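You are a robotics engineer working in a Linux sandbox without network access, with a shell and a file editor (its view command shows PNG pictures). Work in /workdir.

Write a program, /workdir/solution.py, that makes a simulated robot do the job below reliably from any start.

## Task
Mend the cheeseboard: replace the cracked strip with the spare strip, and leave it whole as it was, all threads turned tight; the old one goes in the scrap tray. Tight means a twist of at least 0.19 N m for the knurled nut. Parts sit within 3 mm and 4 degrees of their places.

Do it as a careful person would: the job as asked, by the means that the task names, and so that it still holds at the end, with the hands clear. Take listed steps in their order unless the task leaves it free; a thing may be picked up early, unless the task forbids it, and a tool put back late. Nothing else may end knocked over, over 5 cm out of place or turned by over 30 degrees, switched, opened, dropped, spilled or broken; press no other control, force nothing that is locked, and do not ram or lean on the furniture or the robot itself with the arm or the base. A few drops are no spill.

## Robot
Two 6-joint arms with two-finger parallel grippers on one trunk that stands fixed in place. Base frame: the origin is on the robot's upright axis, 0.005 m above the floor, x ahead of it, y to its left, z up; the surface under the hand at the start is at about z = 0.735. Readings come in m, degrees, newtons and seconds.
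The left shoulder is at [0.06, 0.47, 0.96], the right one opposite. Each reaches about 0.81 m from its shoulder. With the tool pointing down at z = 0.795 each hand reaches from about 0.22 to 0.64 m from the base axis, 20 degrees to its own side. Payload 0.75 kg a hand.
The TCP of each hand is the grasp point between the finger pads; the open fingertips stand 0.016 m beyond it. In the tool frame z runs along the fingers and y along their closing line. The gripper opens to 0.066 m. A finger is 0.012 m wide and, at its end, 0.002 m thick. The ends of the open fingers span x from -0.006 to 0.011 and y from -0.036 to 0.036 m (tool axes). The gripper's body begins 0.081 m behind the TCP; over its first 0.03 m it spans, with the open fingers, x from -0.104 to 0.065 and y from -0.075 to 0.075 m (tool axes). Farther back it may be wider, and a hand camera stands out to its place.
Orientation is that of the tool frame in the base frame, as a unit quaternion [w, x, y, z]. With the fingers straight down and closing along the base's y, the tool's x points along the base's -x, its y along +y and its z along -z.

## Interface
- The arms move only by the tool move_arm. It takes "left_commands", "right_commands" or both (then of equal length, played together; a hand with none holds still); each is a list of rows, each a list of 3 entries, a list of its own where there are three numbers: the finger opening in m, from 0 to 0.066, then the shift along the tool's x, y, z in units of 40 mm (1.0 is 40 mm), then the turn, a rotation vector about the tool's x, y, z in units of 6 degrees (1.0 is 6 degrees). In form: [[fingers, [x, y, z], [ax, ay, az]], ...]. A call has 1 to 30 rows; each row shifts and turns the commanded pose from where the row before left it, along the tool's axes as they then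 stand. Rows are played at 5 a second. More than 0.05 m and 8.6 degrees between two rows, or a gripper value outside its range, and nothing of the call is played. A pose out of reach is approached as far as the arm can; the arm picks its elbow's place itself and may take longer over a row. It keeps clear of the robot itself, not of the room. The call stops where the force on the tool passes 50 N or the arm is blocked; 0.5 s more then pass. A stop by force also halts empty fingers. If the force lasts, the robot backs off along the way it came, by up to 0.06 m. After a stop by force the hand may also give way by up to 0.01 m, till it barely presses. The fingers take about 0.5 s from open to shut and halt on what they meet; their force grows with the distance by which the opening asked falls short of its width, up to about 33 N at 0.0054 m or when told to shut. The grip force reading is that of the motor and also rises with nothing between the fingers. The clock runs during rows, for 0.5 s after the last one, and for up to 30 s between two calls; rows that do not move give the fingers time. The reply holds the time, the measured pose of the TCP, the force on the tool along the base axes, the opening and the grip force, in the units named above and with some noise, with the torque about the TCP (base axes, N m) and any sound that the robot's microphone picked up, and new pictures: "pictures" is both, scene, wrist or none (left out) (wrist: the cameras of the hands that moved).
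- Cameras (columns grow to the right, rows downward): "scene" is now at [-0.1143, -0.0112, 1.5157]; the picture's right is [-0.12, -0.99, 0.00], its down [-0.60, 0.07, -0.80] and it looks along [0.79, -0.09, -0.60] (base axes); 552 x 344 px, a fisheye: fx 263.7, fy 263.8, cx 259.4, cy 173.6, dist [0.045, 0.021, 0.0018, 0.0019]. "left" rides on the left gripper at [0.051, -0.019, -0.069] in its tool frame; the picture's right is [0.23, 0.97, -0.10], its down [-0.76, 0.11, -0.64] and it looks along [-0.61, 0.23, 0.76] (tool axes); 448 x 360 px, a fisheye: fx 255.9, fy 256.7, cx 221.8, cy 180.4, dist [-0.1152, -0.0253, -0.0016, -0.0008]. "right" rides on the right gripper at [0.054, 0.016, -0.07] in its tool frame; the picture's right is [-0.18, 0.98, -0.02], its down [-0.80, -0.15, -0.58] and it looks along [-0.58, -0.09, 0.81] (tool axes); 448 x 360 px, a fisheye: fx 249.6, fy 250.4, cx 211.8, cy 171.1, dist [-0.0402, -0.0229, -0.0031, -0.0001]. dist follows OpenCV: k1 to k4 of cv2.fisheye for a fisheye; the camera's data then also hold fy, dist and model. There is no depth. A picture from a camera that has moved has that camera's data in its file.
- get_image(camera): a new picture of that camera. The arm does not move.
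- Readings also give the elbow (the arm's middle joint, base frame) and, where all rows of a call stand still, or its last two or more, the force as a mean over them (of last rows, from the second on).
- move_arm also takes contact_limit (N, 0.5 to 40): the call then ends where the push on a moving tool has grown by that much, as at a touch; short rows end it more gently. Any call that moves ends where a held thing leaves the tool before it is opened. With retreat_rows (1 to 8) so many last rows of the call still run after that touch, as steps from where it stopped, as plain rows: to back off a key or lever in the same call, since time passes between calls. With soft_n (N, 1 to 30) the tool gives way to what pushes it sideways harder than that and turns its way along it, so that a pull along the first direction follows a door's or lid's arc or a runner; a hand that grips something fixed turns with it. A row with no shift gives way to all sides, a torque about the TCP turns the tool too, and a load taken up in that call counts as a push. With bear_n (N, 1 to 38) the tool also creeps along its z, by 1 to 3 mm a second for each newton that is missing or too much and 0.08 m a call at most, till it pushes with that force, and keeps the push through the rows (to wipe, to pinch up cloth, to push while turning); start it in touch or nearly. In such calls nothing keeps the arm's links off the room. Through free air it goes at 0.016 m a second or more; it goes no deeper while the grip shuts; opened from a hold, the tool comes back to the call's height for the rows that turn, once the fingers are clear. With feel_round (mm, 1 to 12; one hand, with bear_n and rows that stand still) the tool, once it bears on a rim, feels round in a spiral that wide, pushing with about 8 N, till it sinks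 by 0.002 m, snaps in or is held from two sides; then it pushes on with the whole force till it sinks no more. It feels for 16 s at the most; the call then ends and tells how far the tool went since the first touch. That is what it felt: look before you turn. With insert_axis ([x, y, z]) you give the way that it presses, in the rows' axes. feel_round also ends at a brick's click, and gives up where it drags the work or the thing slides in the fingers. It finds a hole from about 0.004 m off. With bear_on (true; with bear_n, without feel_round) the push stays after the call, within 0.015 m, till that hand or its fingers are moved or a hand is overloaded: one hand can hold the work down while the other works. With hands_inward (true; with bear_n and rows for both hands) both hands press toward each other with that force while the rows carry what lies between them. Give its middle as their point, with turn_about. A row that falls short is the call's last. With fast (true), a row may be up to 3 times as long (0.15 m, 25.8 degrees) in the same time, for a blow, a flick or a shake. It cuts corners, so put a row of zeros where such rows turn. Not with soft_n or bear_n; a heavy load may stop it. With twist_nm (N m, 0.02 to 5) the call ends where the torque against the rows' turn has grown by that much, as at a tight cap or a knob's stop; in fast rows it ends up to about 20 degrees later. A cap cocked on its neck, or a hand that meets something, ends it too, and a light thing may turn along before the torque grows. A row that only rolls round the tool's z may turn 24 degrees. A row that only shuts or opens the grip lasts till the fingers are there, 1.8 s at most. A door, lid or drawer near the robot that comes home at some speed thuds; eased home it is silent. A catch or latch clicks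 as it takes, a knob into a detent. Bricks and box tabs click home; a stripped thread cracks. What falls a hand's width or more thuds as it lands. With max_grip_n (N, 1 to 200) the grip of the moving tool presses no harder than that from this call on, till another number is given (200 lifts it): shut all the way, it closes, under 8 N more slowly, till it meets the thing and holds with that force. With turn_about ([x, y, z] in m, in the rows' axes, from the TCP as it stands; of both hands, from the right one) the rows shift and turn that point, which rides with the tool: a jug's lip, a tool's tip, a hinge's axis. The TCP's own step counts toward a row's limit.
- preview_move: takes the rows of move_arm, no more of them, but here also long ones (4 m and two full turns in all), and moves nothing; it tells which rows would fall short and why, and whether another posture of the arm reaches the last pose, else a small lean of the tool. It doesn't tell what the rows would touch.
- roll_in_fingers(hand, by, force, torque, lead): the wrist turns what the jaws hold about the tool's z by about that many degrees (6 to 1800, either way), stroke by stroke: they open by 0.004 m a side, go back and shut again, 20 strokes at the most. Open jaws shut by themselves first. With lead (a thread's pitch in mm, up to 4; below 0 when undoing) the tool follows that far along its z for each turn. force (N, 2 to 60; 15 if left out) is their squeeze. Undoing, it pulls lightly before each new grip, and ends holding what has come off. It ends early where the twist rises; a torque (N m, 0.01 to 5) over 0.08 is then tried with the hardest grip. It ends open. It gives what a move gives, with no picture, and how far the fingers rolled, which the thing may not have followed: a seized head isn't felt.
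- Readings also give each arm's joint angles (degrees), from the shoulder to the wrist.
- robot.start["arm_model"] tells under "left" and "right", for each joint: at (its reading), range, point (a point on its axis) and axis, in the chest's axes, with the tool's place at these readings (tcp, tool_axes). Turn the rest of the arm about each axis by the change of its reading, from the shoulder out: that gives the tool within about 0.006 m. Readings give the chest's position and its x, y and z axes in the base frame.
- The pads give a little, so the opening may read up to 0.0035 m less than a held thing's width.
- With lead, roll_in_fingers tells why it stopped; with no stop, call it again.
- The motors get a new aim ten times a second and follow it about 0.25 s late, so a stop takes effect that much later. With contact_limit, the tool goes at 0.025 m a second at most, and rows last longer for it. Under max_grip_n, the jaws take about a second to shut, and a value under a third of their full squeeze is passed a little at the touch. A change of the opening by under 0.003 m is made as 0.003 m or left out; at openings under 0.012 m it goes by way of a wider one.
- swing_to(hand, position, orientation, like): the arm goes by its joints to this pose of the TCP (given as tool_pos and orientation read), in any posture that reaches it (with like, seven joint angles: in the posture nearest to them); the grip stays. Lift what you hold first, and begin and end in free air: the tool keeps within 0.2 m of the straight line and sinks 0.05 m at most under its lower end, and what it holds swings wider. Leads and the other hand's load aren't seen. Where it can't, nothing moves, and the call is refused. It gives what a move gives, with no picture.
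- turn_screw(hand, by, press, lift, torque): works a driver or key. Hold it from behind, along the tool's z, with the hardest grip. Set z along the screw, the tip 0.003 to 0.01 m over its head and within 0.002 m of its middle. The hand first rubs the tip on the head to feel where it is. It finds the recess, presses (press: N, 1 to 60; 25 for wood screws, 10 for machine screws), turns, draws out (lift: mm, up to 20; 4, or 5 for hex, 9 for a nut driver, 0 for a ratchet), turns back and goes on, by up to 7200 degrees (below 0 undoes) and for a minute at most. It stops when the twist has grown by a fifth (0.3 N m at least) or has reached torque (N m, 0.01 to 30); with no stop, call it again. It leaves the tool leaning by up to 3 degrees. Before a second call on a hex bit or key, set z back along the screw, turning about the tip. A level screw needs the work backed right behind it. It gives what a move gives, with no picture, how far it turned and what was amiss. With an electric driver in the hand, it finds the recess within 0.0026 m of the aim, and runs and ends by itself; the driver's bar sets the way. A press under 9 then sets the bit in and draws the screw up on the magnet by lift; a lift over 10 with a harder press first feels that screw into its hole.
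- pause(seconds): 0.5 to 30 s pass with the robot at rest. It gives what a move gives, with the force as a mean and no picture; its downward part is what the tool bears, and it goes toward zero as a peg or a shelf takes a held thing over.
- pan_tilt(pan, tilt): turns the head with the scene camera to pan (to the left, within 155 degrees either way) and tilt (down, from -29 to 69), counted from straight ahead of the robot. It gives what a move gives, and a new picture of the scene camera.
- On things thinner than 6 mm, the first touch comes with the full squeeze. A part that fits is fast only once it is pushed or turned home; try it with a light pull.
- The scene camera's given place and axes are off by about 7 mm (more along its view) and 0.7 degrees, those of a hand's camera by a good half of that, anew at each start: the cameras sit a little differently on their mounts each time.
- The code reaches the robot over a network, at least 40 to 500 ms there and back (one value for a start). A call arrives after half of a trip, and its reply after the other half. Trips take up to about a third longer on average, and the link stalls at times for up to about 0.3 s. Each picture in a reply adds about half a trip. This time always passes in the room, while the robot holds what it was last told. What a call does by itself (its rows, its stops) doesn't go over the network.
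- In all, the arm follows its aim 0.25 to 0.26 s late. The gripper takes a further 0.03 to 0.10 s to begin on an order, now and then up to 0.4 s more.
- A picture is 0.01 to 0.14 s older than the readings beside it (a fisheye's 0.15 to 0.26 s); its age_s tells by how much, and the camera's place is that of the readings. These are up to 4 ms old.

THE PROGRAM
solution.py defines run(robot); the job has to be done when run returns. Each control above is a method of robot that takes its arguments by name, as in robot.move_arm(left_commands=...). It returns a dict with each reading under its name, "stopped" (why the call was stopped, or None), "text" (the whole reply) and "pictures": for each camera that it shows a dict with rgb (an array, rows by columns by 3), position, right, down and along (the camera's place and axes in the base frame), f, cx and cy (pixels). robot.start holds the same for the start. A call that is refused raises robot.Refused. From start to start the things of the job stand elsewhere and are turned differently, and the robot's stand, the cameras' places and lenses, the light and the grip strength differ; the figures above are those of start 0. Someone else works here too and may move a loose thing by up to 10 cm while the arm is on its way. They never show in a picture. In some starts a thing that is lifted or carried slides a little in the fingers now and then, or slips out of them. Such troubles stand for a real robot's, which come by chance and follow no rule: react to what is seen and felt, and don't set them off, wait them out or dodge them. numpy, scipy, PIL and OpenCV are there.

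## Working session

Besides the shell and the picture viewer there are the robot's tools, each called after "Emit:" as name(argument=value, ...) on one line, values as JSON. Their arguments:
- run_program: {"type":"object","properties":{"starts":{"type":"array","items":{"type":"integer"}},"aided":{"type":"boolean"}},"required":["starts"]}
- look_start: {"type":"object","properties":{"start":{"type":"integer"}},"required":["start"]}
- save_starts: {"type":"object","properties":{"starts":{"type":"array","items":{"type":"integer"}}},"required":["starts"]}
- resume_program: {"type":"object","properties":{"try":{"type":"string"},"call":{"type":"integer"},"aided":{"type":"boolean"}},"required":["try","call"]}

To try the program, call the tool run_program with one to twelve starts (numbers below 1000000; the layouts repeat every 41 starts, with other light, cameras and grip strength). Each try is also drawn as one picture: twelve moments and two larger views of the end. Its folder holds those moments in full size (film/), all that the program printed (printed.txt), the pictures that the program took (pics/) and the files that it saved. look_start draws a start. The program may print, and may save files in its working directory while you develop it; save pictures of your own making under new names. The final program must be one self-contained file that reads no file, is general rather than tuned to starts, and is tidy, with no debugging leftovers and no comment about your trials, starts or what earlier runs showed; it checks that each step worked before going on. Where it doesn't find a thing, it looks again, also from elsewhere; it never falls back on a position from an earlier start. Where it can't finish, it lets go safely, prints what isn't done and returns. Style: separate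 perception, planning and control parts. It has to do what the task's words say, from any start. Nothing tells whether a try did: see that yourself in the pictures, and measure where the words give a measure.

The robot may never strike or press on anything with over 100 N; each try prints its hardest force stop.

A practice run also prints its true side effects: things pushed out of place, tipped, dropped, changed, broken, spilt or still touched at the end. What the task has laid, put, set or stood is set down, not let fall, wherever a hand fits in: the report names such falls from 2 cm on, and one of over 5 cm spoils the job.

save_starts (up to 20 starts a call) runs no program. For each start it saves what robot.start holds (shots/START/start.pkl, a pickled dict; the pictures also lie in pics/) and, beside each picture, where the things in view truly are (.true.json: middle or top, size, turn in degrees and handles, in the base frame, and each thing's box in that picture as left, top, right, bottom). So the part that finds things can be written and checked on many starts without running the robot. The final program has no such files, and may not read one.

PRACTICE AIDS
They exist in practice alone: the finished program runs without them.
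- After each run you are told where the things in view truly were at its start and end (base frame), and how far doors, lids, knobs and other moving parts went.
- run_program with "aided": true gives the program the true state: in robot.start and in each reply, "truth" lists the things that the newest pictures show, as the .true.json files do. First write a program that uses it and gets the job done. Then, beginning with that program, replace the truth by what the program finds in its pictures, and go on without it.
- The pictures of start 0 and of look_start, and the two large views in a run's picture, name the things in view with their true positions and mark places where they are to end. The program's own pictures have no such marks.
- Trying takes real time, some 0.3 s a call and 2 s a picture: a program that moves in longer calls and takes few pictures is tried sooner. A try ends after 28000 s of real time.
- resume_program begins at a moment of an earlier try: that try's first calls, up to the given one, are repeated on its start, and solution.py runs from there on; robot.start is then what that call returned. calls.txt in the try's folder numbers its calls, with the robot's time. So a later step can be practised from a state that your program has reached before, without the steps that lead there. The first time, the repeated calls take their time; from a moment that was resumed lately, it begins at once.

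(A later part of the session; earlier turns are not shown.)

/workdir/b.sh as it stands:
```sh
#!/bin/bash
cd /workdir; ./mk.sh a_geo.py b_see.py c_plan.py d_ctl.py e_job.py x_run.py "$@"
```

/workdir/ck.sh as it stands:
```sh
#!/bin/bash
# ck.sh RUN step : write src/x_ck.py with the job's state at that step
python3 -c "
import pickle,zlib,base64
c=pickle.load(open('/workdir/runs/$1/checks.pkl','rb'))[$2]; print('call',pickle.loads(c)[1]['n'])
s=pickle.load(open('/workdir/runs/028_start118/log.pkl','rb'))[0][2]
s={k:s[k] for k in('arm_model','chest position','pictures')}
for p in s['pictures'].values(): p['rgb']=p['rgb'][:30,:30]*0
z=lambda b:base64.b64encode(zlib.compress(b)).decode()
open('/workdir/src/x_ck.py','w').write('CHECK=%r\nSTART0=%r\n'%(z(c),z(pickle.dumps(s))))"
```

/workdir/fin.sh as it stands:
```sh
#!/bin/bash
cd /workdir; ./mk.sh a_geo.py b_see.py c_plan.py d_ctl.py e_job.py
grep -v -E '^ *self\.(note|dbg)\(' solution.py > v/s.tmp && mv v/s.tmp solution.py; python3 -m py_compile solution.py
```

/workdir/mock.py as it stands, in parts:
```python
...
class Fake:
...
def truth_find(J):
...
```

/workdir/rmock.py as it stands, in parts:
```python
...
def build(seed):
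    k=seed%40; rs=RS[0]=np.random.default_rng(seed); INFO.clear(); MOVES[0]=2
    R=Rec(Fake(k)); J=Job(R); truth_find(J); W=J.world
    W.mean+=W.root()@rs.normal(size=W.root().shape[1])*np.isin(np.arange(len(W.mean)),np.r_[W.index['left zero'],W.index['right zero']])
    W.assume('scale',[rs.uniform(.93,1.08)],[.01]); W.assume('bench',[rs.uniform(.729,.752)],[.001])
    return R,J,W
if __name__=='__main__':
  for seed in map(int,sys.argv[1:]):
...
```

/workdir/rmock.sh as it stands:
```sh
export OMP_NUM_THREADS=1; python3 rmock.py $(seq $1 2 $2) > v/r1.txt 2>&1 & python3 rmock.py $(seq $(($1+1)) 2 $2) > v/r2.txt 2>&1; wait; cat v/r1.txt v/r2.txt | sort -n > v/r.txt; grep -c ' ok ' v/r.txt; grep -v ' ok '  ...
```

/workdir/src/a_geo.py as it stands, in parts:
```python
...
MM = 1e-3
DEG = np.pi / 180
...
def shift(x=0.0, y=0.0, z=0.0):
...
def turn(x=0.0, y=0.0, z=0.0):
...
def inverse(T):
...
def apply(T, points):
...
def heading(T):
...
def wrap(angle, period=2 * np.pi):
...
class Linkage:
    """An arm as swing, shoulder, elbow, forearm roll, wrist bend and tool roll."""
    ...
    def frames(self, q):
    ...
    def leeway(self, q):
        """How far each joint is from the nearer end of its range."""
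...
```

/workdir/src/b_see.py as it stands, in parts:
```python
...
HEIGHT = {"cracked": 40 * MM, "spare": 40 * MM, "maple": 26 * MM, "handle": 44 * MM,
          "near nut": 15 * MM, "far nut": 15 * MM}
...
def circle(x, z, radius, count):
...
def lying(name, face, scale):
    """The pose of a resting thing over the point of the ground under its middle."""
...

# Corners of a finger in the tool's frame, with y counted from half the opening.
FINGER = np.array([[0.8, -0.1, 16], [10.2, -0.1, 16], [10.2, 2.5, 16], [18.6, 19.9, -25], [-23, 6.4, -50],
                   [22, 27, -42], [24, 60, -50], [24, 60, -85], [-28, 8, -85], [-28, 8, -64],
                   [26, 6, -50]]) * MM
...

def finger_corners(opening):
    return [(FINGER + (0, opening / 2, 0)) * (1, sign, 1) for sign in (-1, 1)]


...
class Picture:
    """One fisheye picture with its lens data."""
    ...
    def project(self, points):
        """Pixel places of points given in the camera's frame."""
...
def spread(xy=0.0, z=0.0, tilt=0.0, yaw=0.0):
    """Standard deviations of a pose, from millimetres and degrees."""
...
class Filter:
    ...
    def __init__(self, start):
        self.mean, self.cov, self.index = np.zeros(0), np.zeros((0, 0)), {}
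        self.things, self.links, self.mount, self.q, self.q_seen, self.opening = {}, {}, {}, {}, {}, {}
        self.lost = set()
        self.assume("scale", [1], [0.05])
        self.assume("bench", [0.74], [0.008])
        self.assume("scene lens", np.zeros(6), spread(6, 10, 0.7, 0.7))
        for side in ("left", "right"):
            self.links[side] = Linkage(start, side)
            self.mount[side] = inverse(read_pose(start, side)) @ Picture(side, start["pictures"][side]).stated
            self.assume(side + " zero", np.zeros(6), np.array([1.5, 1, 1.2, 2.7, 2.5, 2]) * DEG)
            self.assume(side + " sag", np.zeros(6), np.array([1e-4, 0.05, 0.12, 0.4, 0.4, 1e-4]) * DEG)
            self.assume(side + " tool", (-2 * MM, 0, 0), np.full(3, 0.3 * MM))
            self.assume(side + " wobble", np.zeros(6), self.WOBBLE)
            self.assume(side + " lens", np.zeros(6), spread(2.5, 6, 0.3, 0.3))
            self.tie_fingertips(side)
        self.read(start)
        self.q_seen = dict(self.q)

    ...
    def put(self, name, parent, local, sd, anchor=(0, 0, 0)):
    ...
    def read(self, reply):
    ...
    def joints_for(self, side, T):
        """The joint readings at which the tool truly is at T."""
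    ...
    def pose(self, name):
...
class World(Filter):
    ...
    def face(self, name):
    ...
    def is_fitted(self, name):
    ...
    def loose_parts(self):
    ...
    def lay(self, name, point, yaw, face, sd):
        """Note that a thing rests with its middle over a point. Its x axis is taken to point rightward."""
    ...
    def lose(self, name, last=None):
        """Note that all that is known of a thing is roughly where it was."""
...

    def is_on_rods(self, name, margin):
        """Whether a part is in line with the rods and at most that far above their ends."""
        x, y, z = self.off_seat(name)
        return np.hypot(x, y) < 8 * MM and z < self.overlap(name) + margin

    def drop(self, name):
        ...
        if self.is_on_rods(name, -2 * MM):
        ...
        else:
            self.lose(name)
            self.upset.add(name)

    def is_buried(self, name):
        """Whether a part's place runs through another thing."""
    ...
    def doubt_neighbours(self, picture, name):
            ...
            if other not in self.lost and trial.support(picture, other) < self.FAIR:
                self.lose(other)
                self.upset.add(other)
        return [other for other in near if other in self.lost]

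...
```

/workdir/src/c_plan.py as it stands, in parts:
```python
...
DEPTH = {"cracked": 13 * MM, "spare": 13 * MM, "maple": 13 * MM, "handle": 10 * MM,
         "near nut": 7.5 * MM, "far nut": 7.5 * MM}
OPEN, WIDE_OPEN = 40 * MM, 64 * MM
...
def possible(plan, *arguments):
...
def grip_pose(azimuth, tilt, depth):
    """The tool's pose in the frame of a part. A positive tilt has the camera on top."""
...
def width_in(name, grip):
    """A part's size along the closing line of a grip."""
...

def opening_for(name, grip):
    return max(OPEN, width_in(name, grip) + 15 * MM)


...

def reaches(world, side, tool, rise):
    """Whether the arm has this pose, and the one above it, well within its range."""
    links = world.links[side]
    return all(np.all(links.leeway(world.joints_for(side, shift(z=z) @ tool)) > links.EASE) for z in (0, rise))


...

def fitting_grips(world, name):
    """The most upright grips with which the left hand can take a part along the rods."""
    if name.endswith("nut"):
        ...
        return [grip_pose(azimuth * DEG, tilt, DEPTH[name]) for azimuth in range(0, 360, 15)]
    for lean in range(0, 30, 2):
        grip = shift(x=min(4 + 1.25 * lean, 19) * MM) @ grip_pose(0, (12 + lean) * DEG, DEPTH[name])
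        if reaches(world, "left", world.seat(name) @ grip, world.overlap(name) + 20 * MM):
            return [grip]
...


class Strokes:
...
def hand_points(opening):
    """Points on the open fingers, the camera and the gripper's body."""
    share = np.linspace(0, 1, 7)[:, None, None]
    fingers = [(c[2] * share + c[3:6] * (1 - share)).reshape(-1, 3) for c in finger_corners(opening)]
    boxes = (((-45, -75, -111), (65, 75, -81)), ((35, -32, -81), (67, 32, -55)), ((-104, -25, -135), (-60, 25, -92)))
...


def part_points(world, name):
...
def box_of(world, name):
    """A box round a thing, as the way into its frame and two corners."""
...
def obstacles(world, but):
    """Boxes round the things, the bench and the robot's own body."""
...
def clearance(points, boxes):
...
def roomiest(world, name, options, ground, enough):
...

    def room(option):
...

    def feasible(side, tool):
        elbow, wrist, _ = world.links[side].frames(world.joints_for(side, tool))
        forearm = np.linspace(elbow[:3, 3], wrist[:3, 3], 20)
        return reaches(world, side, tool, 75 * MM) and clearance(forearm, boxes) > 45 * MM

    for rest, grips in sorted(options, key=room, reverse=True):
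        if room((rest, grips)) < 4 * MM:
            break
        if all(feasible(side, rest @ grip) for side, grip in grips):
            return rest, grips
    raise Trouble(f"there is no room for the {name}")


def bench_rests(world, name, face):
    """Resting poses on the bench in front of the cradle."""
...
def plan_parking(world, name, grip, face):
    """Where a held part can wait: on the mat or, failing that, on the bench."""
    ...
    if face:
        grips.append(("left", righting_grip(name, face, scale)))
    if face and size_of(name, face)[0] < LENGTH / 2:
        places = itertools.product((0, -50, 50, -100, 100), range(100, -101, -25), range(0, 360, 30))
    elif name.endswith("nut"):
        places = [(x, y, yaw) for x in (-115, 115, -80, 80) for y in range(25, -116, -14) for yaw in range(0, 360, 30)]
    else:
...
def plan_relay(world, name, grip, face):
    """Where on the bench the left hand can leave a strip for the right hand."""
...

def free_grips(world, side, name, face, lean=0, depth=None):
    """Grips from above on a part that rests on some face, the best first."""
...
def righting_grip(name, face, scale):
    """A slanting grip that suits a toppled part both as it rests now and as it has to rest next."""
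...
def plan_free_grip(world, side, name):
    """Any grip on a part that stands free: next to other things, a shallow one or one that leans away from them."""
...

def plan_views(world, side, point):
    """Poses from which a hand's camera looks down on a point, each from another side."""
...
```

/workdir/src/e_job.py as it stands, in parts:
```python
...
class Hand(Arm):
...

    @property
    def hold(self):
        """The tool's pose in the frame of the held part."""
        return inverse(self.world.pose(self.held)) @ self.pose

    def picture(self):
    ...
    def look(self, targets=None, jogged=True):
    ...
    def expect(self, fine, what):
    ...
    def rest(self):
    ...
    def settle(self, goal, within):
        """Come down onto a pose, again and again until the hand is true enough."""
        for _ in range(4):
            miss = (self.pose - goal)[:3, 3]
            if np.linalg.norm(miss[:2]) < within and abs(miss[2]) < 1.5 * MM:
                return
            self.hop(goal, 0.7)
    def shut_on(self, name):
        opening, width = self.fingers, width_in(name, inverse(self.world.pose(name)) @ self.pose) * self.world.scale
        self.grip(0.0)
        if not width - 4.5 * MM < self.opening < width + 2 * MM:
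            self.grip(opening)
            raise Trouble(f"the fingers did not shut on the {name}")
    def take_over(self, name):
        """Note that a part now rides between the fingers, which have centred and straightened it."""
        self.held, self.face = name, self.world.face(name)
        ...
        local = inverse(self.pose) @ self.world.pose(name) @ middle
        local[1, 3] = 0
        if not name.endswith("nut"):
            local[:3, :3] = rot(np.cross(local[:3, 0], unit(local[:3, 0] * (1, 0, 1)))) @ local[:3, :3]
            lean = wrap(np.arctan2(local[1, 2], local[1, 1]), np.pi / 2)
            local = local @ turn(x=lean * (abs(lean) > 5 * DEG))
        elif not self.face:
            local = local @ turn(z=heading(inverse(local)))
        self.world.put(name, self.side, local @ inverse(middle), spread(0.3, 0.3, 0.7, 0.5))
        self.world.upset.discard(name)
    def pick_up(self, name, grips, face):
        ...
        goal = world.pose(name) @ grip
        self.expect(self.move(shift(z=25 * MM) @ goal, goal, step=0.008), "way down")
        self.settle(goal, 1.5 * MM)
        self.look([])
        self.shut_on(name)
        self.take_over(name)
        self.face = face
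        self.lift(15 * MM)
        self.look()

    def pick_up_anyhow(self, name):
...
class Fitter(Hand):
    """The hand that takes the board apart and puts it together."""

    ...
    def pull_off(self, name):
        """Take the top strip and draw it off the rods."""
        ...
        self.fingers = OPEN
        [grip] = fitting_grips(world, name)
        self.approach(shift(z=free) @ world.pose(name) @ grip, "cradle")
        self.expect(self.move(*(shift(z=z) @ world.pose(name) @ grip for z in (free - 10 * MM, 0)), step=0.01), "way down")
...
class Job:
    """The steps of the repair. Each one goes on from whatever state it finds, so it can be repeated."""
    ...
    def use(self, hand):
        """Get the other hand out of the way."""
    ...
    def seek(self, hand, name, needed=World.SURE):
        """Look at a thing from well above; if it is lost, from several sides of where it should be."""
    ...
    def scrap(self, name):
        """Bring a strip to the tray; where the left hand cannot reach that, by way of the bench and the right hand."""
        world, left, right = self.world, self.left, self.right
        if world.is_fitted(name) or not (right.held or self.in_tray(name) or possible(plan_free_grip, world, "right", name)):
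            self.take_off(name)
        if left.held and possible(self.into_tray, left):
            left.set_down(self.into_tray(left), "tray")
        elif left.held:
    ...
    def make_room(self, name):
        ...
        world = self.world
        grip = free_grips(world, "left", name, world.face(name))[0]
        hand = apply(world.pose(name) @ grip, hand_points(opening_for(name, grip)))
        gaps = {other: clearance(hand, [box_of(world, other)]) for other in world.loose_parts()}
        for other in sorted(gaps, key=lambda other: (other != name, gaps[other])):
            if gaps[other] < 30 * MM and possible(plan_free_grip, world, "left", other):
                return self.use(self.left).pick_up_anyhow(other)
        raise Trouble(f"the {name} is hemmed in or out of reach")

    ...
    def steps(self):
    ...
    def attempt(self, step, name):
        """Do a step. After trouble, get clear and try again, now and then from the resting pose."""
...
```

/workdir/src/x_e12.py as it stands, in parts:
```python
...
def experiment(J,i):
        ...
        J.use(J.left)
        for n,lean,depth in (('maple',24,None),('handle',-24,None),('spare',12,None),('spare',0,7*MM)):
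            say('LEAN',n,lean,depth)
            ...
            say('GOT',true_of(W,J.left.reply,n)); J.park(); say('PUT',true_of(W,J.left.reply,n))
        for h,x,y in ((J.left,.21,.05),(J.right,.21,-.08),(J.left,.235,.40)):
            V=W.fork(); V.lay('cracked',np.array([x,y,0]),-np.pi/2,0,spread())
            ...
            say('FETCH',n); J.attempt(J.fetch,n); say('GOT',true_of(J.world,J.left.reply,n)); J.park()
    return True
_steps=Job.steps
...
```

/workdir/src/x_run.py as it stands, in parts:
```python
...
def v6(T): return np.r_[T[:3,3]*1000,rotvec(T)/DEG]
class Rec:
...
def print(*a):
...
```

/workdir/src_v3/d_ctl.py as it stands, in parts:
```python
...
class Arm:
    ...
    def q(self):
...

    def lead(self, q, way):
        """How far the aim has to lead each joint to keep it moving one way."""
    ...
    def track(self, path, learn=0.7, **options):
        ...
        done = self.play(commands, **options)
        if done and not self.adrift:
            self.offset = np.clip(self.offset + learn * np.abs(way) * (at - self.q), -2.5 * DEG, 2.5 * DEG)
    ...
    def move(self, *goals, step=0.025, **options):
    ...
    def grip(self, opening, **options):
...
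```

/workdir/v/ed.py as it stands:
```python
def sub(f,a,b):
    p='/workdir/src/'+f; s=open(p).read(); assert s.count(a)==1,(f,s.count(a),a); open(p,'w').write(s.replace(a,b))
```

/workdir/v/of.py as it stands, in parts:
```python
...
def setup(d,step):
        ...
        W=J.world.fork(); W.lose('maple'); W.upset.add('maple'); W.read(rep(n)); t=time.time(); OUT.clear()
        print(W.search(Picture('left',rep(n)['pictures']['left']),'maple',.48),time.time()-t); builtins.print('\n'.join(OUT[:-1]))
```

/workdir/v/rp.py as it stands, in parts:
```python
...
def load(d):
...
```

```bash
cd /workdir; grep -A1 -E "^(3[5-9][0-9]|41[0-9]) t" runs/036_start118/out.txt | grep -E "truth|^[34]" | sed -E "s/(tray|cradle|cracke|near n|far nu):[-0-9.]+ ?//g; s/\| hold.*//" | cut -c1-140 | head -24; python3 - <<'E'
import pickle
L=pickle.load(open('/workdir/runs/036_start118/log.pkl','rb'))
for n in list(range(454,463)):
    f,k,r=L[n-331]; c=k.get('left_commands',[[None]]); print(n,f,len(c),c[0][0],r['left_tool_pos'],r['left_grip_width'],r['left_wrist_force'])
import cv2,numpy as np,glob
fs=sorted(glob.glob('/workdir/runs/036_start118/o3[567]*.jpg')); print(fs)
ims=[cv2.imread(f) for f in fs if int(f[-7:-4])>=358][:2]+[cv2.imread('/workdir/runs/036_start118/o415.jpg')]
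cv2.imwrite('/workdir/v/m.png',cv2.resize(np.hstack(ims),None,fx=.62,fy=.62))
E
```

```text
350 t 769 lookl 0.2s ('handle',) spare:0.83 mat:0.66 maple:0.76 handle:0.73 
352 t 772 lookl 0.2s  spare:0.87 mat:0.69 maple:0.74 handle:0.76 
355 t 776 lookl 0.3s  spare:0.84 maple:0.70 handle:0.36 
      truth handle d[-9.  0.  2.] tilt1 yaw-94.0
358 t 781 lookl 0.3s  spare:0.53 maple:0.77 handle:0.47 
      truth handle d[-11.  -0.   0.] tilt23 yaw-93.0
365 t 792 lookl 0.1s  spare:0.55 maple:0.85 handle:0.22 
      truth handle d[-22.   1.  -1.] tilt0 yaw-93.0
368 t 797 lookl 0.2s ('spare',) spare:0.64 mat:0.62 maple:0.73 handle:0.19 
      truth handle d[-22.   1.   0.] tilt0 yaw-93.0
371 t 800 lookl 0.2s ('spare',) spare:0.65 maple:0.69 handle:0.73 
      truth handle d[-22.   1.   0.] tilt0 yaw-93.0
373 t 804 lookl 0.1s  spare:0.68 maple:0.76 
      truth handle d[-22.   1.   0.] tilt0 yaw-93.0
378 t 810 lookl 0.1s ('spare',) spare:0.67 mat:0.58 maple:0.76 handle:0.30 
      truth handle d[-22.   0.   1.] tilt0 yaw-93.0
381 t 814 lookl 0.2s ('spare',) spare:0.63 mat:0.57 maple:0.71 handle:0.27 
      truth handle d[-22.   0.   0.] tilt0 yaw-93.0
383 t 817 lookl 0.1s  spare:0.64 maple:0.72 handle:0.59 
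      truth handle d[-22.   0.   0.] tilt0 yaw-93.0
386 t 821 lookl 0.3s  spare:0.64 maple:0.69 handle:0.44 
      truth spare d[-3.  2. -0.] tilt0 yaw-93.0 handle d[-22.   0.   0.] tilt0 yaw-93.0
389 t 825 lookl 0.4s  spare:0.74 mat:0.60 maple:0.76 handle:0.22 
      truth spare d[-3.  0.  0.] tilt1 yaw-94.0 handle d[-22.   0.   0.] tilt0 yaw-93.0
454 move_arm 1 0.0 [0.3413, 0.3642, 0.8132] 0.0428 [1.0, -0.3, 1.6]
455 move_arm 10 0.0 [0.3433, 0.3621, 0.7654] 0.0428 [-3.2, 0.7, 2.4]
456 move_arm 3 0.0 [0.3437, 0.3623, 0.7566] 0.0428 [-2.9, 1.7, 5.4]
457 move_arm 1 0.0 [0.3439, 0.3619, 0.7561] 0.0428 [-6.0, 3.2, 12.6]
458 move_arm 1 0.0 [0.3439, 0.3619, 0.7561] 0.0428 [-4.6, 0.2, 8.9]
459 move_arm 1 0.059 [0.3438, 0.3619, 0.7559] 0.0512 [0.4, 1.0, -0.5]
460 swing_to 1 None [0.3443, 0.3618, 0.756] 0.0478 [0.2, -0.1, -1.6]
461 move_arm 9 0.059 [0.3437, 0.3619, 0.8096] 0.0588 [4.5, -0.8, -5.2]
462 move_arm 1 0.059 [0.3437, 0.3619, 0.8097] 0.0588 [4.8, 0.3, -4.5]
['/workdir/runs/036_start118/o350.jpg', '/workdir/runs/036_start118/o352.jpg', '/workdir/runs/036_start118/o355.jpg', '/workdir/runs/036_start118/o358.jpg', '/workdir/runs/036_start118/o365.jpg', '/workdir/runs/036_start118/o368.jpg', '/workdir/runs/036_start118/o371.jpg', '/workdir/runs/036_start118/o373.jpg', '/workdir/runs/036_start118/o378.jpg']
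```

View /workdir/v/m.png

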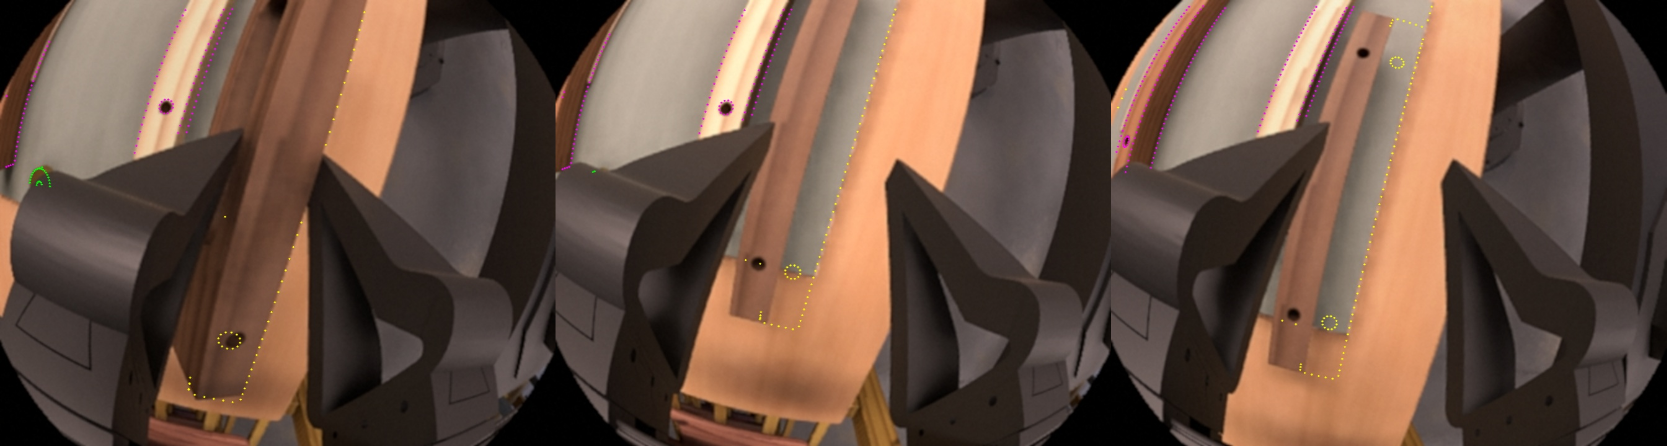

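```bash
cd /workdir; cat v/rall.txt | head -20; python3 - <<'E'
import pickle,glob,numpy as np
for d in sorted(glob.glob('/workdir/runs/035_*')):
    L=pickle.load(open(d+'/log.pkl','rb')); F=[];G=[]
    for i,(f,k,r) in enumerate(L):
        for s in('left','right'):
            c=k.get(s+'_commands')
            if c: (F if c[-1][0]>0 else G).append([*r[s+'_wrist_force'],i])
    F=np.array(F); G=np.array(G); n=np.linalg.norm(G[:,:3],axis=1); print(d[-7:],'open Fz',np.percentile(F[:,2],[1,50,99,100]).round(),int(F[F[:,2].argmax(),3]),'shut |F|',n.max().round(),int(G[n.argmax(),3]))
E
```

```text
197
169 9 FAIL fit_strip maple the maple cannot be taken 1974 1323 26s <spare [462. 433.] gap 96> <maple [303. 382.] gap 6> [the maple cannot be taken.fit_strip fetch]
239 39 FAIL scrap cracked there is no room for the cracked 431 186 9s [there is no room for the cracked.scrap into_tray plan_scrap roomiest]
244 4 RETRY 924 457 16s [the left hand has no clear way.fit_strip enter_rods approach travel plan_way]
start48 open Fz [-6.  0.  4.  4.] 565 shut |F| 29.0 380
start55 open Fz [-5.  1.  4.  9.] 109 shut |F| 26.0 107
start57 open Fz [-6.  1.  4.  5.] 248 shut |F| 24.0 240
start58 open Fz [-5.  0.  4.  4.] 422 shut |F| 19.0 569
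start59 open Fz [-5.  1.  4.  4.] 494 shut |F| 21.0 520
start64 open Fz [-6.  0.  4.  5.] 579 shut |F| 22.0 601
start66 open Fz [-5.  0.  4.  5.] 270 shut |F| 21.0 239
start67 open Fz [-6.  0.  4.  4.] 523 shut |F| 23.0 284
start69 open Fz [-6.  2.  4.  4.] 26 shut |F| 28.0 168
start70 open Fz [-5.  1.  4.  5.] 49 shut |F| 25.0 254
start71 open Fz [-5.  1.  4.  4.] 43 shut |F| 24.0 228
start91 open Fz [-5.  0.  4.  4.] 407 shut |F| 22.0 557
```

```bash
cd /workdir; cat > v/e1.py <<'E'
import sys; sys.path.insert(0,'/workdir/v')
from ed import sub
sub('e_job.py','''            lean = wrap(np.arctan2(local[1, 2], local[1, 1]), np.pi / 2)
            local = local @ turn(x=lean * (abs(lean) > 5 * DEG))
''','')
sub('e_job.py','''which have centred and straightened it."""''','''which have centred and straightened it unless they lean."""''')
sub('e_job.py','''        local[1, 3] = 0
''','''        sd = spread(1.5, 1, 3, 1)
        if not leans(name, inverse(local)):
            local[1, 3], sd = 0, spread(0.3, 0.3, 0.7, 0.5)
''')
sub('e_job.py','''local @ inverse(middle), spread(0.3, 0.3, 0.7, 0.5))''','''local @ inverse(middle), sd)''')
sub('e_job.py','''        opening, width = self.fingers, width_in(name, inverse(self.world.pose(name)) @ self.pose) * self.world.scale
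        self.grip(0.0)
        if not width - 4.5 * MM < self.opening < width + 2 * MM:
''','''        opening, grip = self.fingers, inverse(self.world.pose(name)) @ self.pose
        self.grip(0.0)
        if not -4.5 * MM < self.opening - width_in(name, grip) * self.world.scale < (8 if leans(name, grip) else 2) * MM:
''')
sub('c_plan.py','''def opening_for(''','''def leans(name, grip):
    """Whether a grip's closing line is not square to the sides of a strip."""
    return not name.endswith("nut") and np.abs(grip[:3, 1]).max() < np.cos(7 * DEG)


def opening_for(''')
sub('d_ctl.py','''    def lead(self''','''    @property
    def is_held_up(self):
        return self.reply[self.side + "_wrist_force"][2] > 14

    def lead(self''')
sub('d_ctl.py','''        if done and not self.adrift:''','''        if done and not self.adrift and not self.is_held_up:''')
sub('e_job.py','''        for _ in range(4):
            miss = (self.pose - goal)[:3, 3]
''','''        for _ in range(4):
            self.expect(not self.is_held_up, "way down")
            miss = (self.pose - goal)[:3, 3]
''')
sub('e_job.py','''        self.expect(self.move(shift(z=25 * MM) @ goal, goal, step=0.008), "way down")
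        self.settle(goal, 1.5 * MM)
        self.look([])
        self.shut_on(name)
''','''        try:
            self.expect(self.move(shift(z=25 * MM) @ goal, goal, step=0.008), "way down")
            self.settle(goal, 1.5 * MM)
            self.look([])
            self.shut_on(name)
        except Trouble:
            world.miss(name)
            raise
''')
sub('b_see.py','''    def is_on_rods(self''','''    def miss(self, name):
        """Note that a thing is not where it was left. A part may then also have toppled."""
        self.lose(name)
        self.upset |= HEIGHT.keys() & {name}

    def is_on_rods(self''')
sub('b_see.py','''            self.lose(name)
            self.upset.add(name)
''','''            self.miss(name)
''')
sub('b_see.py','''                self.lose(other)
                self.upset.add(other)
''','''                self.miss(other)
''')
sub('b_see.py','''            self.lose(name)
        if gone:
            self.upset |= HEIGHT.keys() & gone
''','''            self.miss(name)
        if gone:
''')
E
python3 v/e1.py; export OMP_NUM_THREADS=1; python3 v/rd.py 169 | cut -c1-300; cat > v/r239.py <<'E'
import sys; sys.path.insert(0,'/workdir'); import os; os.chdir('/workdir')
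from rmock import *
P=builtins.print
R,J,W=build(239); Job.TRIES=1
try:
    J.use(J.left).rest()
    for n in W.LOOSE: J.seek(J.right if n=='tray' else J.left,n)
    for f,a in J.steps(): J.attempt(f,a)
except Trouble as e:
    P(e,v6(W.pose('tray')),v6(J.right.hold),W['right zero']/DEG,W.scale)
    names=[n for n in W.things if n not in('cracked','tray')]+['pedL','pedR','base']; boxes=obstacles(W,('cracked','tray','bench'))
    for yaw in(0,np.pi):
      for y in (0,.012,.024):
        T=W.pose('tray')@shift(0,y,.004)@turn(z=yaw)@lying('cracked',0,W.scale)@J.right.hold; c=[clearance(apply(T,hand_points(OPEN)),[b]) for b in boxes]
        e,w,_=W.links['right'].frames(W.joints_for('right',T))
        P(yaw,names[np.argmin(c)],min(c),W.joints_for('right',T)/DEG,clearance(np.linspace(e[:3,3],w[:3,3],20),boxes))
E
python3 v/r239.py
```

```text
169 the maple cannot be taken {'cracked': [350, -230], 'maple': [302, 371], 'handle': [343, 357], 'near nut': [307, 508], 'far nut': [267, 503], 'mat': [299, 395], 'cradle': [372, 90]}
  fit ['handle0 j4:12 fa92'] freeL ['handle0 j5:27 fa111', 'handle0 j5:16 fa113', 'handle0 j5:15 fa94'] freeR 
there is no room for the cracked [ 452.  -162.   738.4   -0.    -0.  -133. ] [  23.37    0.     -1.76   -0.   -155.01    0.01] [ 0.29  1.22 -1.42 -0.3   4.58 -0.02] 1.0011094756953725
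0 board 0.11405550517968627 [ 35.5   39.6  100.29  17.21  11.84 153.57] 0.16511459841015075
0 board 0.12333788435617105 [ 33.8   39.9   99.66  19.09  12.48 150.26] 0.16584647616959824
0 board 0.13305566193559365 [ 32.12  40.26  98.95  20.73  13.2  147.21] 0.16691157777723842
3.141592653589793 cradle 0.07713590073958512 [ 39.42  83.29  11.98  -2.97 105.14  -7.7 ] 0.16082089883801315
3.141592653589793 cradle 0.0834600123797658 [ 38.29  85.38   7.77  -3.53 107.19  -9.04] 0.1615174722549491
3.141592653589793 cradle 0.09093514254651051 [ 37.17  88.52   1.42  -4.13 110.3  -10.51] 0.1620339078137499
```

```bash
cd /workdir; cat > v/e1.py <<'E'
import sys; sys.path.insert(0,'/workdir/v')
from ed import sub
sub('c_plan.py','''def reaches(world, side, tool, rise):''','''def reaches(world, side, tool, rise, ease=1.0):''')
sub('c_plan.py','''@ tool)) > links.EASE) for z''','''@ tool)) > ease * links.EASE) for z''')
sub('c_plan.py','''    def feasible(side, tool):''','''    def feasible(side, tool, ease):''')
sub('c_plan.py','''tool, 75 * MM) and clearance''','''tool, 75 * MM, ease) and clearance''')
sub('c_plan.py','''    for rest, grips in sorted(options, key=room, reverse=True):
        if room((rest, grips)) < 4 * MM:
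            break
        if all(feasible(side, rest @ grip) for side, grip in grips):
            return rest, grips
''','''    rooms = sorted(zip(map(room, options), options), key=lambda entry: -entry[0])
    for ease, (gap, (rest, grips)) in itertools.product((1.0, 0.4) if ground == "tray" else (1.0,), rooms):
        if gap > 4 * MM and all(feasible(side, rest @ grip, ease) for side, grip in grips):
            return rest, grips
''')
sub('c_plan.py','''        grips.append(("left", righting_grip(name, face, scale)))
''','''        grips.append(("left", righting_grip(name, face, scale)))
    elif not name.endswith("nut"):
        grips.append(("left", *fitting_grips(world, name)))
''')
E
python3 v/e1.py; python3 - <<'E'
import sys; sys.path.insert(0,'/workdir')
from mock import *
rows=[]
for k in range(40):
    J=Job(Rec(Fake(k))); truth_find(J); W=J.world; c=W.pose('cradle')
    f=lambda T:[T[0,3]*1000,T[1,3]*1000,heading(T)/DEG]
    rows.append(f(c)+f(W.pose('tray'))+[(W.pose('tray')-c)[1,3]*1000]+f(inverse(c)@W.pose('mat'))+f(inverse(c)@W.pose('spare')))
rows=np.array(rows); builtins.print(np.percentile(rows,[0,10,50,90,100],axis=0).round())
E
```

```text
[[ 344.   19.  -97.  273. -298. -133. -359. -307.  -62.  -14. -296.   52.   -0.]
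 [ 373.   58.  -95.  338. -263. -102. -336. -296.  -32.   -0. -296.   55.   -0.]
 [ 418.   98.  -90.  376. -206.  -92. -312. -295.  -30.    0. -295.   60.    0.]
 [ 452.  141.  -85.  453. -165.  -79. -284. -294.  -27.    0. -295.   66.    0.]
 [ 503.  207.  -83.  503.  -91.  -61. -266. -285.    6.    6. -294.   69.    0.]]
```

```bash
cd /workdir; python3 - <<'E'
s=open('/workdir/rmock.py').read()
s=s.replace('''    return R,J,W
''','''    if seed>=1000:
        def other():
            K=Job(Rec(Fake(int(rs.integers(40))))); truth_find(K); return K.world
        B,C=other(),other(); jit=lambda a,b:shift(*rs.normal(size=2)*a*MM)@turn(z=rs.normal()*b*DEG)
        c=W.pose('cradle')@jit(8,1.5); put=lambda n,T:W.lay(n,T[:3,3],heading(T),0,spread())
        put('cradle',c); put('mat',c@inverse(C.pose('cradle'))@C.pose('mat')); put('spare',c@inverse(C.pose('cradle'))@C.pose('spare'))
        put('tray',shift(y=c[1,3]-B.pose('cradle')[1,3])@B.pose('tray')@jit(8,5)); INFO.append(f"<c{v6(c)[[0,1,5]].round()} t{v6(W.pose('tray'))[[0,1,5]].round()}>")
    return R,J,W
''')
open('/workdir/rmock.py','w').write(s)
s=open('/workdir/src/x_e12.py').read()
a=s.index("        for h,x,y in"); b=s.index("    return True")
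s=s[:a]+s[b:]
s=s.replace("('spare',0,7*MM))","('spare',-24,None),('maple',-12,None),('handle',12,None))")
open('/workdir/src/x_e13.py','w').write(s)
E
./b.sh x_ck.py x_e13.py; OMP_NUM_THREADS=1 python3 rmock.py 169 239 | cut -c1-200; (bash rmock.sh 1000 1199 > v/rall.txt 2>&1 &); sleep 3
```

```text
169 9 FAIL fit_strip maple there is no room for the maple 515 237 11s <spare [462. 433.] gap 96> <maple [303. 382.] gap 6> [there is no room for the maple.fit_strip fetch park plan_parking roomiest]
239 39 ok 740 346 14s
```

Emit:
resume_program(try="028_start118", call=331, aided=true)

```text
start 118: the program ran to its end; ended at 871 s after 89 calls; force stops 0; side effects: none; picture: runs/037_start118/film.png
truly, at the start (base frame, m): rod strip middle [0.482, 0.09, 0.841], turned -94.0 degrees; padauk board strip middle [0.482, 0.09, 0.783], turned -94.0 degrees; maple board strip middle [0.482, 0.09, 0.803], turned -94.0 degrees; spare strip middle [0.56, 0.381, 0.762], turned -94.0 degrees; maple board strip middle [0.482, 0.09, 0.869], turned -94.0 degrees; handle strip middle [0.482, 0.09, 0.904], turned -94.0 degrees; knurled nut middle [0.487, 0.165, 0.933], turned -94.0 degrees; knurled nut middle [0.478, 0.016, 0.933], turned -94.0 degrees; cracked strip middle [0.482, 0.09, 0.836], turned -94.0 degrees; scrap tray top [0.333, -0.21, 0.737], turned -100.0 degrees; scrap tray middle [0.333, -0.21, 0.753], turned -100.0 degrees; board cradle middle [0.482, 0.09, 0.75], turned -94.0 degrees
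truly, at the end (base frame, m): rod strip middle [0.483, 0.091, 0.841], turned -94.0 degrees; padauk board strip middle [0.482, 0.091, 0.783], turned -93.0 degrees; maple board strip middle [0.482, 0.091, 0.803], turned -94.0 degrees; spare strip middle [0.354, 0.346, 0.762], turned -93.0 degrees; maple board strip middle [0.395, 0.391, 0.755], turned -93.0 degrees; handle strip middle [0.525, 0.357, 0.764], turned -93.0 degrees; knurled nut middle [0.504, 0.498, 0.749], turned 78.0 degrees; knurled nut middle [0.451, 0.501, 0.749], turned -115.0 degrees; cracked strip middle [0.336, -0.209, 0.757], turned -101.0 degrees; scrap tray top [0.333, -0.21, 0.737], turned -100.0 degrees; repair parts board middle [0.471, 0.386, 0.74], turned -94.0 degrees; board cradle middle [0.482, 0.09, 0.75], turned -94.0 degrees; scrap tray middle [0.333, -0.21, 0.753], turned -100.0 degrees; finishing pyramid middle [0.545, 0.764, 0.893], turned 136.0 degrees; leaflet middle [0.756, 0.021, 0.865], turned -89.0 degrees
end 420
```

```bash
cd /workdir; grep -E "LEAN|NO |truth" runs/037_start118/out.txt | cut -c1-100 | tr -s ' ' | paste -sd' ' | sed 's/LEAN/\nLEAN/g; s/truth//g; s/yaw-9[0-9].0//g' | cut -c1-200; sleep 500; wc -l v/r1.txt
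```

```text
LEAN maple 24 None   near nut d[49. -3. -0.] tilt0 yaw-115.0   near nut d[49. -3. -0.] tilt0 yaw-115.0   maple d[-4. 1. 0.] tilt10  near nut d[49. -3. -0.] tilt0 yaw-115.0   maple d[-4. -0. 0.] tilt1 
LEAN handle -24 None   near nut d[49. -3. -0.] tilt0 yaw-115.0   handle d[-4. 1. 1.] tilt1    handle d[-4. 0. 1.] tilt1    near nut d[49. -2. -0.] tilt0 yaw-115.0 
LEAN spare 12 None   far nut d[-57. 3. 1.] tilt0 yaw78.0   spare d[-4. 2. -1.] tilt3    spare d[-4. 2. -2.] tilt3  
LEAN spare -24 None NO there is no room for the spare 
LEAN maple -12 None NO there is no room for the maple 
LEAN handle 12 None   handle d[-4. 2. -0.] tilt2    handle d[-4. 2. 1.] tilt1  far nut d[-57. 4. 0.] tilt0 yaw78.0
54 v/r1.txt
```

```bash
cd /workdir; sleep 560; wc -l v/r1.txt
```

```text
90 v/r1.txt
```

```bash
cd /workdir; sleep 300; wc -l v/r1.txt; cat v/rall.txt | cut -c1-260
```

```text
100 v/r1.txt
195
1043 3 FAIL scrap cracked there is no room for the cracked 453 193 10s <c[390. 148. -95.] t[ 365. -185.  -89.]> <cracked [318. 219.] gap 3> [there is no room for the cracked.scrap plan_relay roomiest]
1115 35 FAIL scrap cracked there is no room for the cracked 398 172 10s <c[332. 129. -88.] t[ 380. -209.  -81.]> [there is no room for the cracked.scrap plan_relay roomiest]
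1148 28 FAIL scrap cracked there is no room for the cracked 395 171 12s <c[377. 105. -84.] t[ 368. -166. -105.]> [there is no room for the cracked.scrap plan_relay roomiest]
1155 35 FAIL scrap cracked there is no room for the cracked 401 172 11s <c[350. 121. -86.] t[ 379. -202.  -89.]> [there is no room for the cracked.scrap plan_relay roomiest]
1194 34 FAIL scrap cracked the right hand has no clear way 437 200 17s <c[382. 128. -97.] t[ 449. -144. -133.]> <cracked [260. 169.] gap 6> <cracked [253. 224.] gap 19> [the right hand has no clear way.scrap pick_up_anyhow pu pick_up approach travel plan_way]
```

```bash
cd /workdir; cat > v/fg.py <<'E'
import sys; sys.path.insert(0,'/workdir/v')
from of import *
ims=[]
for d in ('035_start91','035_start69'):
  J,rep=setup(d,1); W=J.world; r=rep(0); W.read(r); p=Picture('scene',r['pictures']['scene']); W.mount['scene']=p.stated
  for side in ('left','right'):
    c=np.vstack(finger_corners(.066)); uv=p.project(apply(inverse(W.pose('scene lens'))@W.pose(side),c)); m=uv.mean(0)
    A=np.array([[5,0,220-5*m[0]],[0,5,220-5*m[1]]]); im=cv2.warpAffine(p.rgb[...,::-1],A,(440,440),flags=cv2.INTER_CUBIC)
    for k,u in enumerate(uv): q=A@np.r_[u,1]; cv2.circle(im,tuple(q.astype(int)),2,(0,255,0),-1); cv2.putText(im,str(k%11),tuple(q.astype(int)),0,.4,(0,255,255))
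    ims.append(im)
cv2.imwrite('/workdir/v/m.png',np.hstack(ims[:3]))
E
OMP_NUM_THREADS=1 python3 v/fg.py
```

```text
(no output)
```

View /workdir/v/m.png

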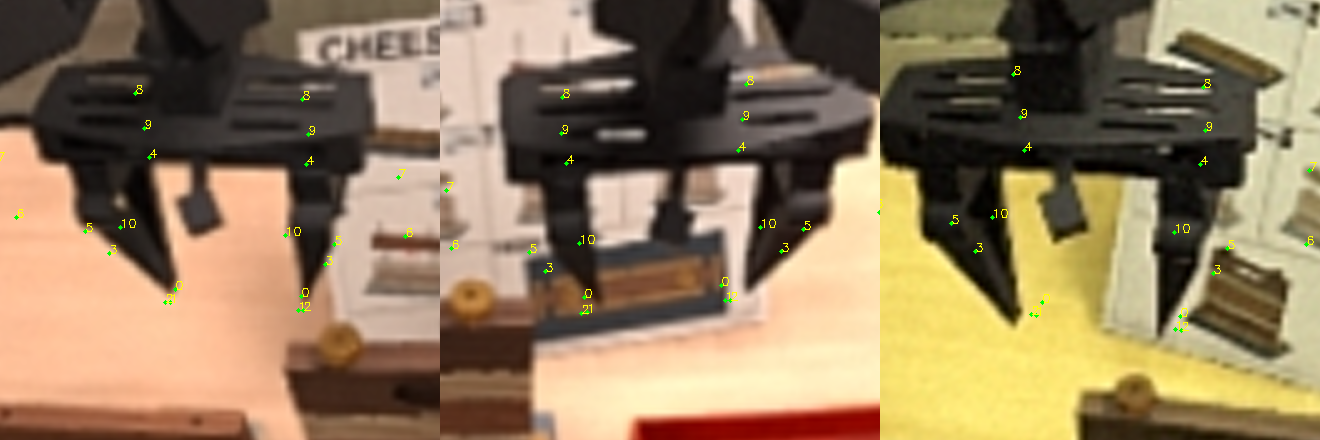

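```bash
cd /workdir; cat > v/e1.py <<'E'
import sys; sys.path.insert(0,'/workdir/v')
from ed import sub
sub('b_see.py','''def finger_corners(opening):
    return [(FINGER + (0, opening / 2, 0)) * (1, sign, 1) for sign in (-1, 1)]
''','''def finger_corners(opening, width=np.inf):
    return [(np.minimum(FINGER, (1, width, 1)) + (0, opening / 2, 0)) * (1, sign, 1) for sign in (-1, 1)]
''')
sub('b_see.py','''# Corners of a finger in the tool's frame,''','''# Corners of a finger and its slide in the tool's frame,''')
sub('c_plan.py','''for c in finger_corners(opening)]''','''for c in finger_corners(opening, 34 * MM)]''')
sub('e_job.py','''        for other in sorted(gaps, key=lambda other: (other != name, gaps[other])):
            if gaps[other] < 30 * MM and possible(plan_free_grip, world, "left", other):
                return self.use(self.left).pick_up_anyhow(other)
''','''        for other in sorted(gaps, key=lambda other: (other != name, gaps[other])):
            if gaps[other] < 30 * MM and possible(plan_removal, world, other):
                return self.use(self.left).pick_up_anyhow(other)
''')
sub('c_plan.py','''def plan_views(world''','''def plan_removal(world, name):
    """Where the left hand can bring a part that stands free."""
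    return plan_parking(world, name, plan_free_grip(world, "left", name), world.face(name))


def plan_views(world''')
E
python3 v/e1.py; grep -n "c\[2\] \* share" -B3 -A4 src/c_plan.py
```

```text
108-def hand_points(opening):
109-    """Points on the open fingers, the camera and the gripper's body."""
110-    share = np.linspace(0, 1, 7)[:, None, None]
111:    fingers = [(c[2] * share + c[3:6] * (1 - share)).reshape(-1, 3) for c in finger_corners(opening, 34 * MM)]
112-    boxes = (((-45, -75, -111), (65, 75, -81)), ((35, -32, -81), (67, 32, -55)), ((-104, -25, -135), (-60, 25, -92)))
113-    return np.vstack(fingers + [Block(np.array(a) * MM, np.array(b) * MM, 15 * MM).lines[:, :3] for a, b in boxes])
114-
115-
```

```bash
cd /workdir; cat > v/e1.py <<'E'
import sys; sys.path.insert(0,'/workdir/v')
from ed import sub
sub('b_see.py','''def finger_corners(opening, width=np.inf):
    return [(np.minimum(FINGER, (1, width, 1)) + (0, opening / 2, 0)) * (1, sign, 1) for sign in (-1, 1)]
''','''def finger_corners(opening):
    return [(FINGER + (0, opening / 2, 0)) * (1, sign, 1) for sign in (-1, 1)]
''')
sub('c_plan.py','''for c in finger_corners(opening, 34 * MM)]''','''for c in finger_corners(opening)]''')
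E
python3 v/e1.py; cat > v/rl.py <<'E'
import sys; sys.path.insert(0,'/workdir'); import os; os.chdir('/workdir')
from rmock import *
P=builtins.print
for seed in map(int,sys.argv[1:]):
  R,J,W=build(seed); Job.TRIES=3
  try:
    J.use(J.left).rest()
    for n in W.LOOSE: J.seek(J.right if n=='tray' else J.left,n)
    for f,a in J.steps(): J.attempt(f,a)
    P(seed,'ok')
  except Trouble as e:
    P(seed,e,W['bench'],W.scale)
    if not J.left.held: continue
    names=[n for n in W.things if n not in('cracked',)]+['pedL','pedR','base']; boxes=obstacles(W,('cracked','bench')); G=free_grips(W,'right','cracked',0); out=[]
    for rest in bench_rests(W,'cracked',0):
        if abs(rest[1,3])>.15: continue
        row=[];sc=[]
        for side,g in(('left',J.left.hold),('right',G[0]),('right',G[1])):
            c=[clearance(apply(rest,np.vstack([part_points(W,'cracked'),apply(g,hand_points(OPEN))])),[b]) for b in boxes]
            lw=np.minimum(*(W.links[side].leeway(W.joints_for(side,shift(z=z)@rest@g))-Linkage.EASE for z in(0,.075)))/DEG
            row.append(f'{names[np.argmin(c)]}{min(c)*1000:.0f} j{lw.argmin()}:{lw.min():.0f}'); sc.append(min(min(c)*1000-4,lw.min()))
        out.append((min(sc[0],max(sc[1:])),str(v6(rest)[[0,1,5]].round()),row))
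    for o in sorted(out,reverse=True)[:3]: P('  ',*o[1:])
E
export OMP_NUM_THREADS=1; python3 v/rl.py 1115 1148 169 > v/a.txt & python3 v/rl.py 1155 1043 > v/b.txt; wait; cat v/a.txt v/b.txt
```

```text
1115 there is no room for the cracked [0.73] 0.9988468910941609
   [247. -83. -98.] ['cradle1 j1:12', 'base0 j4:-1', 'base0 j5:11']
   [247. -63. -98.] ['cradle1 j1:16', 'base0 j4:0', 'base0 j5:9']
   [246. -43. -98.] ['cradle1 j1:19', 'base0 j4:1', 'base0 j5:8']
1148 there is no room for the cracked [0.73] 0.9993696445538368
   [ 264. -118.  -84.] ['tray2 j1:2', 'tray2 j4:11', 'tray2 j4:20']
   [ 259. -119.  -84.] ['base2 j5:2', 'tray7 j4:10', 'tray7 j4:19']
   [262. -98. -84.] ['maple1 j5:3', 'maple2 j4:11', 'maple1 j4:21']
169 there is no room for the maple [0.75] 0.966683371459789
   [284.  37. -98.] ['base0 j1:3', 'cradle4 j4:11', 'board1 j5:4']
   [284.  37. -88.] ['base0 j1:-2', 'board4 j4:15', 'board4 j5:16']
   [284.  17. -98.] ['base0 j1:-2', 'cradle4 j4:9', 'board1 j5:5']
1155 there is no room for the cracked [0.73] 1.0124725656182356
   [258. 145. -86.] ['base3 j4:11', 'board4 j1:9', 'board4 j2:-6']
   [274. -95. -96.] ['cradle0 j1:7', 'cradle0 j4:0', 'cradle0 j4:16']
   [274. -95. -86.] ['maple0 j1:7', 'maple0 j4:6', 'maple0 j4:18']
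1043 there is no room for the cracked [0.74] 1.0615278070682597
   [299. 146. -95.] ['base2 j1:14', 'cradle3 j1:6', 'cradle2 j2:-18']
   [297. 126. -95.] ['base2 j1:11', 'cradle3 j1:10', 'cradle2 j1:-2']
   [286. 107. -85.] ['tray1 j1:5', 'board1 j1:13', 'board1 j1:4']
```

```bash
cd /workdir; cat > v/e1.py <<'E'
import sys; sys.path.insert(0,'/workdir/v')
from ed import sub
sub('e_job.py','''        grip = free_grips(world, "left", name, world.face(name))[0]
        hand = apply(world.pose(name) @ grip, hand_points(opening_for(name, grip)))
        gaps = {other: clearance(hand, [box_of(world, other)]) for other in world.loose_parts()}
        for other in sorted(gaps, key=lambda other: (other != name, gaps[other])):
''','''        grips = free_grips(world, "left", name, world.face(name))
        hand = apply(world.pose(name) @ grips[0], hand_points(opening_for(name, grips[0])))
        gaps = {other: clearance(hand, [box_of(world, other)]) for other in world.loose_parts()}
        gaps[name] = -1 if possible(plan_grip, world, "left", name, grips) else 5 * MM
        for other in sorted(gaps, key=gaps.get):
''')
sub('c_plan.py','''def fitting_grips(world, name):
    """The most upright grips with which the left hand can''','''def fitting_grips(world, name, side="left"):
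    """The most upright grips with which a hand can''')
sub('c_plan.py','''    for lean in range(0, 30, 2):
        grip = shift(x=min(4 + 1.25 * lean, 19) * MM) @ grip_pose(0, (12 + lean) * DEG, DEPTH[name])
        if reaches(world, "left", world.seat''','''    for extra in range(0, 30, 2):
        grip = (turn(z=np.pi * (side == "right")) @ shift(x=min(4 + 1.25 * extra, 19) * MM)
                @ grip_pose(0, (12 + extra) * DEG, DEPTH[name]))
        if reaches(world, side, world.seat''')
sub('e_job.py','''        [grip] = fitting_grips(world, name)
''','''        [grip] = fitting_grips(world, name, self.side)
''')
sub('e_job.py','''        world, left, right = self.world, self.left, self.right
        if world.is_fitted(name) or not (''','''        world, left, right = self.world, self.left, self.right
        if world.is_fitted(name) and not can_pass_on(world, name):
            self.seek(right, "cradle")
            right.pull_off(name)
        if world.is_fitted(name) or not (''')
sub('c_plan.py','''def free_grips(''','''def can_pass_on(world, name):
    """Whether the left hand can bring a strip from the board to the tray or to a place for the right hand."""
    [grip] = fitting_grips(world, name)
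    return possible(plan_scrap, world, "left", name, grip, 0) or possible(plan_relay, world, name, grip, 0)


def free_grips(''')
sub('e_job.py','''"""The hand that takes the board apart and puts it together."""''','''"""A hand that takes the board apart and puts it together."""''')
E
python3 v/e1.py; export OMP_NUM_THREADS=1; python3 v/rl.py 1115 1148 169 > v/a.txt & python3 v/rl.py 1155 1043 > v/b.txt; wait; cat v/a.txt v/b.txt | grep -v '^  '; cat > v/rr.py <<'E'
import sys; sys.path.insert(0,'/workdir'); import os; os.chdir('/workdir')
from rmock import *
P=builtins.print
for seed in map(int,sys.argv[1:]):
    R,J,W=build(seed); MOVES[0]=0
    J.use(J.left).rest()
    for f,a in J.steps()[:5]: J.attempt(f,a)
    [g]=fitting_grips(W,'cracked'); o=[seed%40,'L' if possible(plan_scrap,W,'left','cracked',g,0) else '-']
    try:
        rest=plan_relay(W,'cracked',g,0); pts=np.vstack([part_points(W,'cracked')]+[apply(x,hand_points(OPEN)) for x in(g,free_grips(W,'right','cracked',0)[0])]); o.append(round(1000*clearance(apply(rest,pts),obstacles(W,('cracked','bench')))))
    except Trouble: o.append('X')
    try: [h]=fitting_grips(W,'cracked','right'); o.append('R%.0f%s'%(np.arccos(-h[2,2])/DEG,'' if possible(plan_scrap,W,'right','cracked',h,0) else '!'))
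    except Trouble: o.append('-')
    P(*o,end=' | ')
E
python3 v/rr.py $(seq 0 19) > v/a.txt & python3 v/rr.py $(seq 20 39) > v/b.txt; wait; cat v/a.txt v/b.txt
```

```text
1115 ok
1148 ok
169 ok
1155 ok
1043 there is no room for the cracked [0.74] 1.0615278070682597
0 - 18 - | 1 - 24 - | 2 - 20 - | 3 - 20 - | 4 - 21 R20 | 5 - 25 - | 6 - 20 - | 7 - 24 - | 8 - 18 R36 | 9 - 19 R32 | 10 - 22 R32 | 11 - 29 - | 12 - 23 - | 13 - 20 - | 14 - 20 - | 15 - 21 - | 16 - 17 - | 17 - 20 - | 18 - 23 - | 19 - 16 R38 | 20 - 21 R34 | 21 - 21 - | 22 - 10 R26 | 23 - 25 - | 24 - 34 - | 25 - 23 - | 26 - 24 R32 | 27 - 25 - | 28 - 23 R40 | 29 - 24 - | 30 - 24 - | 31 - 21 - | 32 - 21 R38 | 33 - 9 - | 34 - 21 - | 35 - 8 R36 | 36 - 24 - | 37 - 21 - | 38 - 22 - | 39 - 21 R38! | 
```

```bash
cd /workdir; cat > src/x_e14.py <<'E'
from x_run import *
def can_pass_on(w,n): return False
def experiment(J,i): return i==6
E
./ck.sh 035_start91 5; ./b.sh x_ck.py x_e14.py
```

```text
call 268
```

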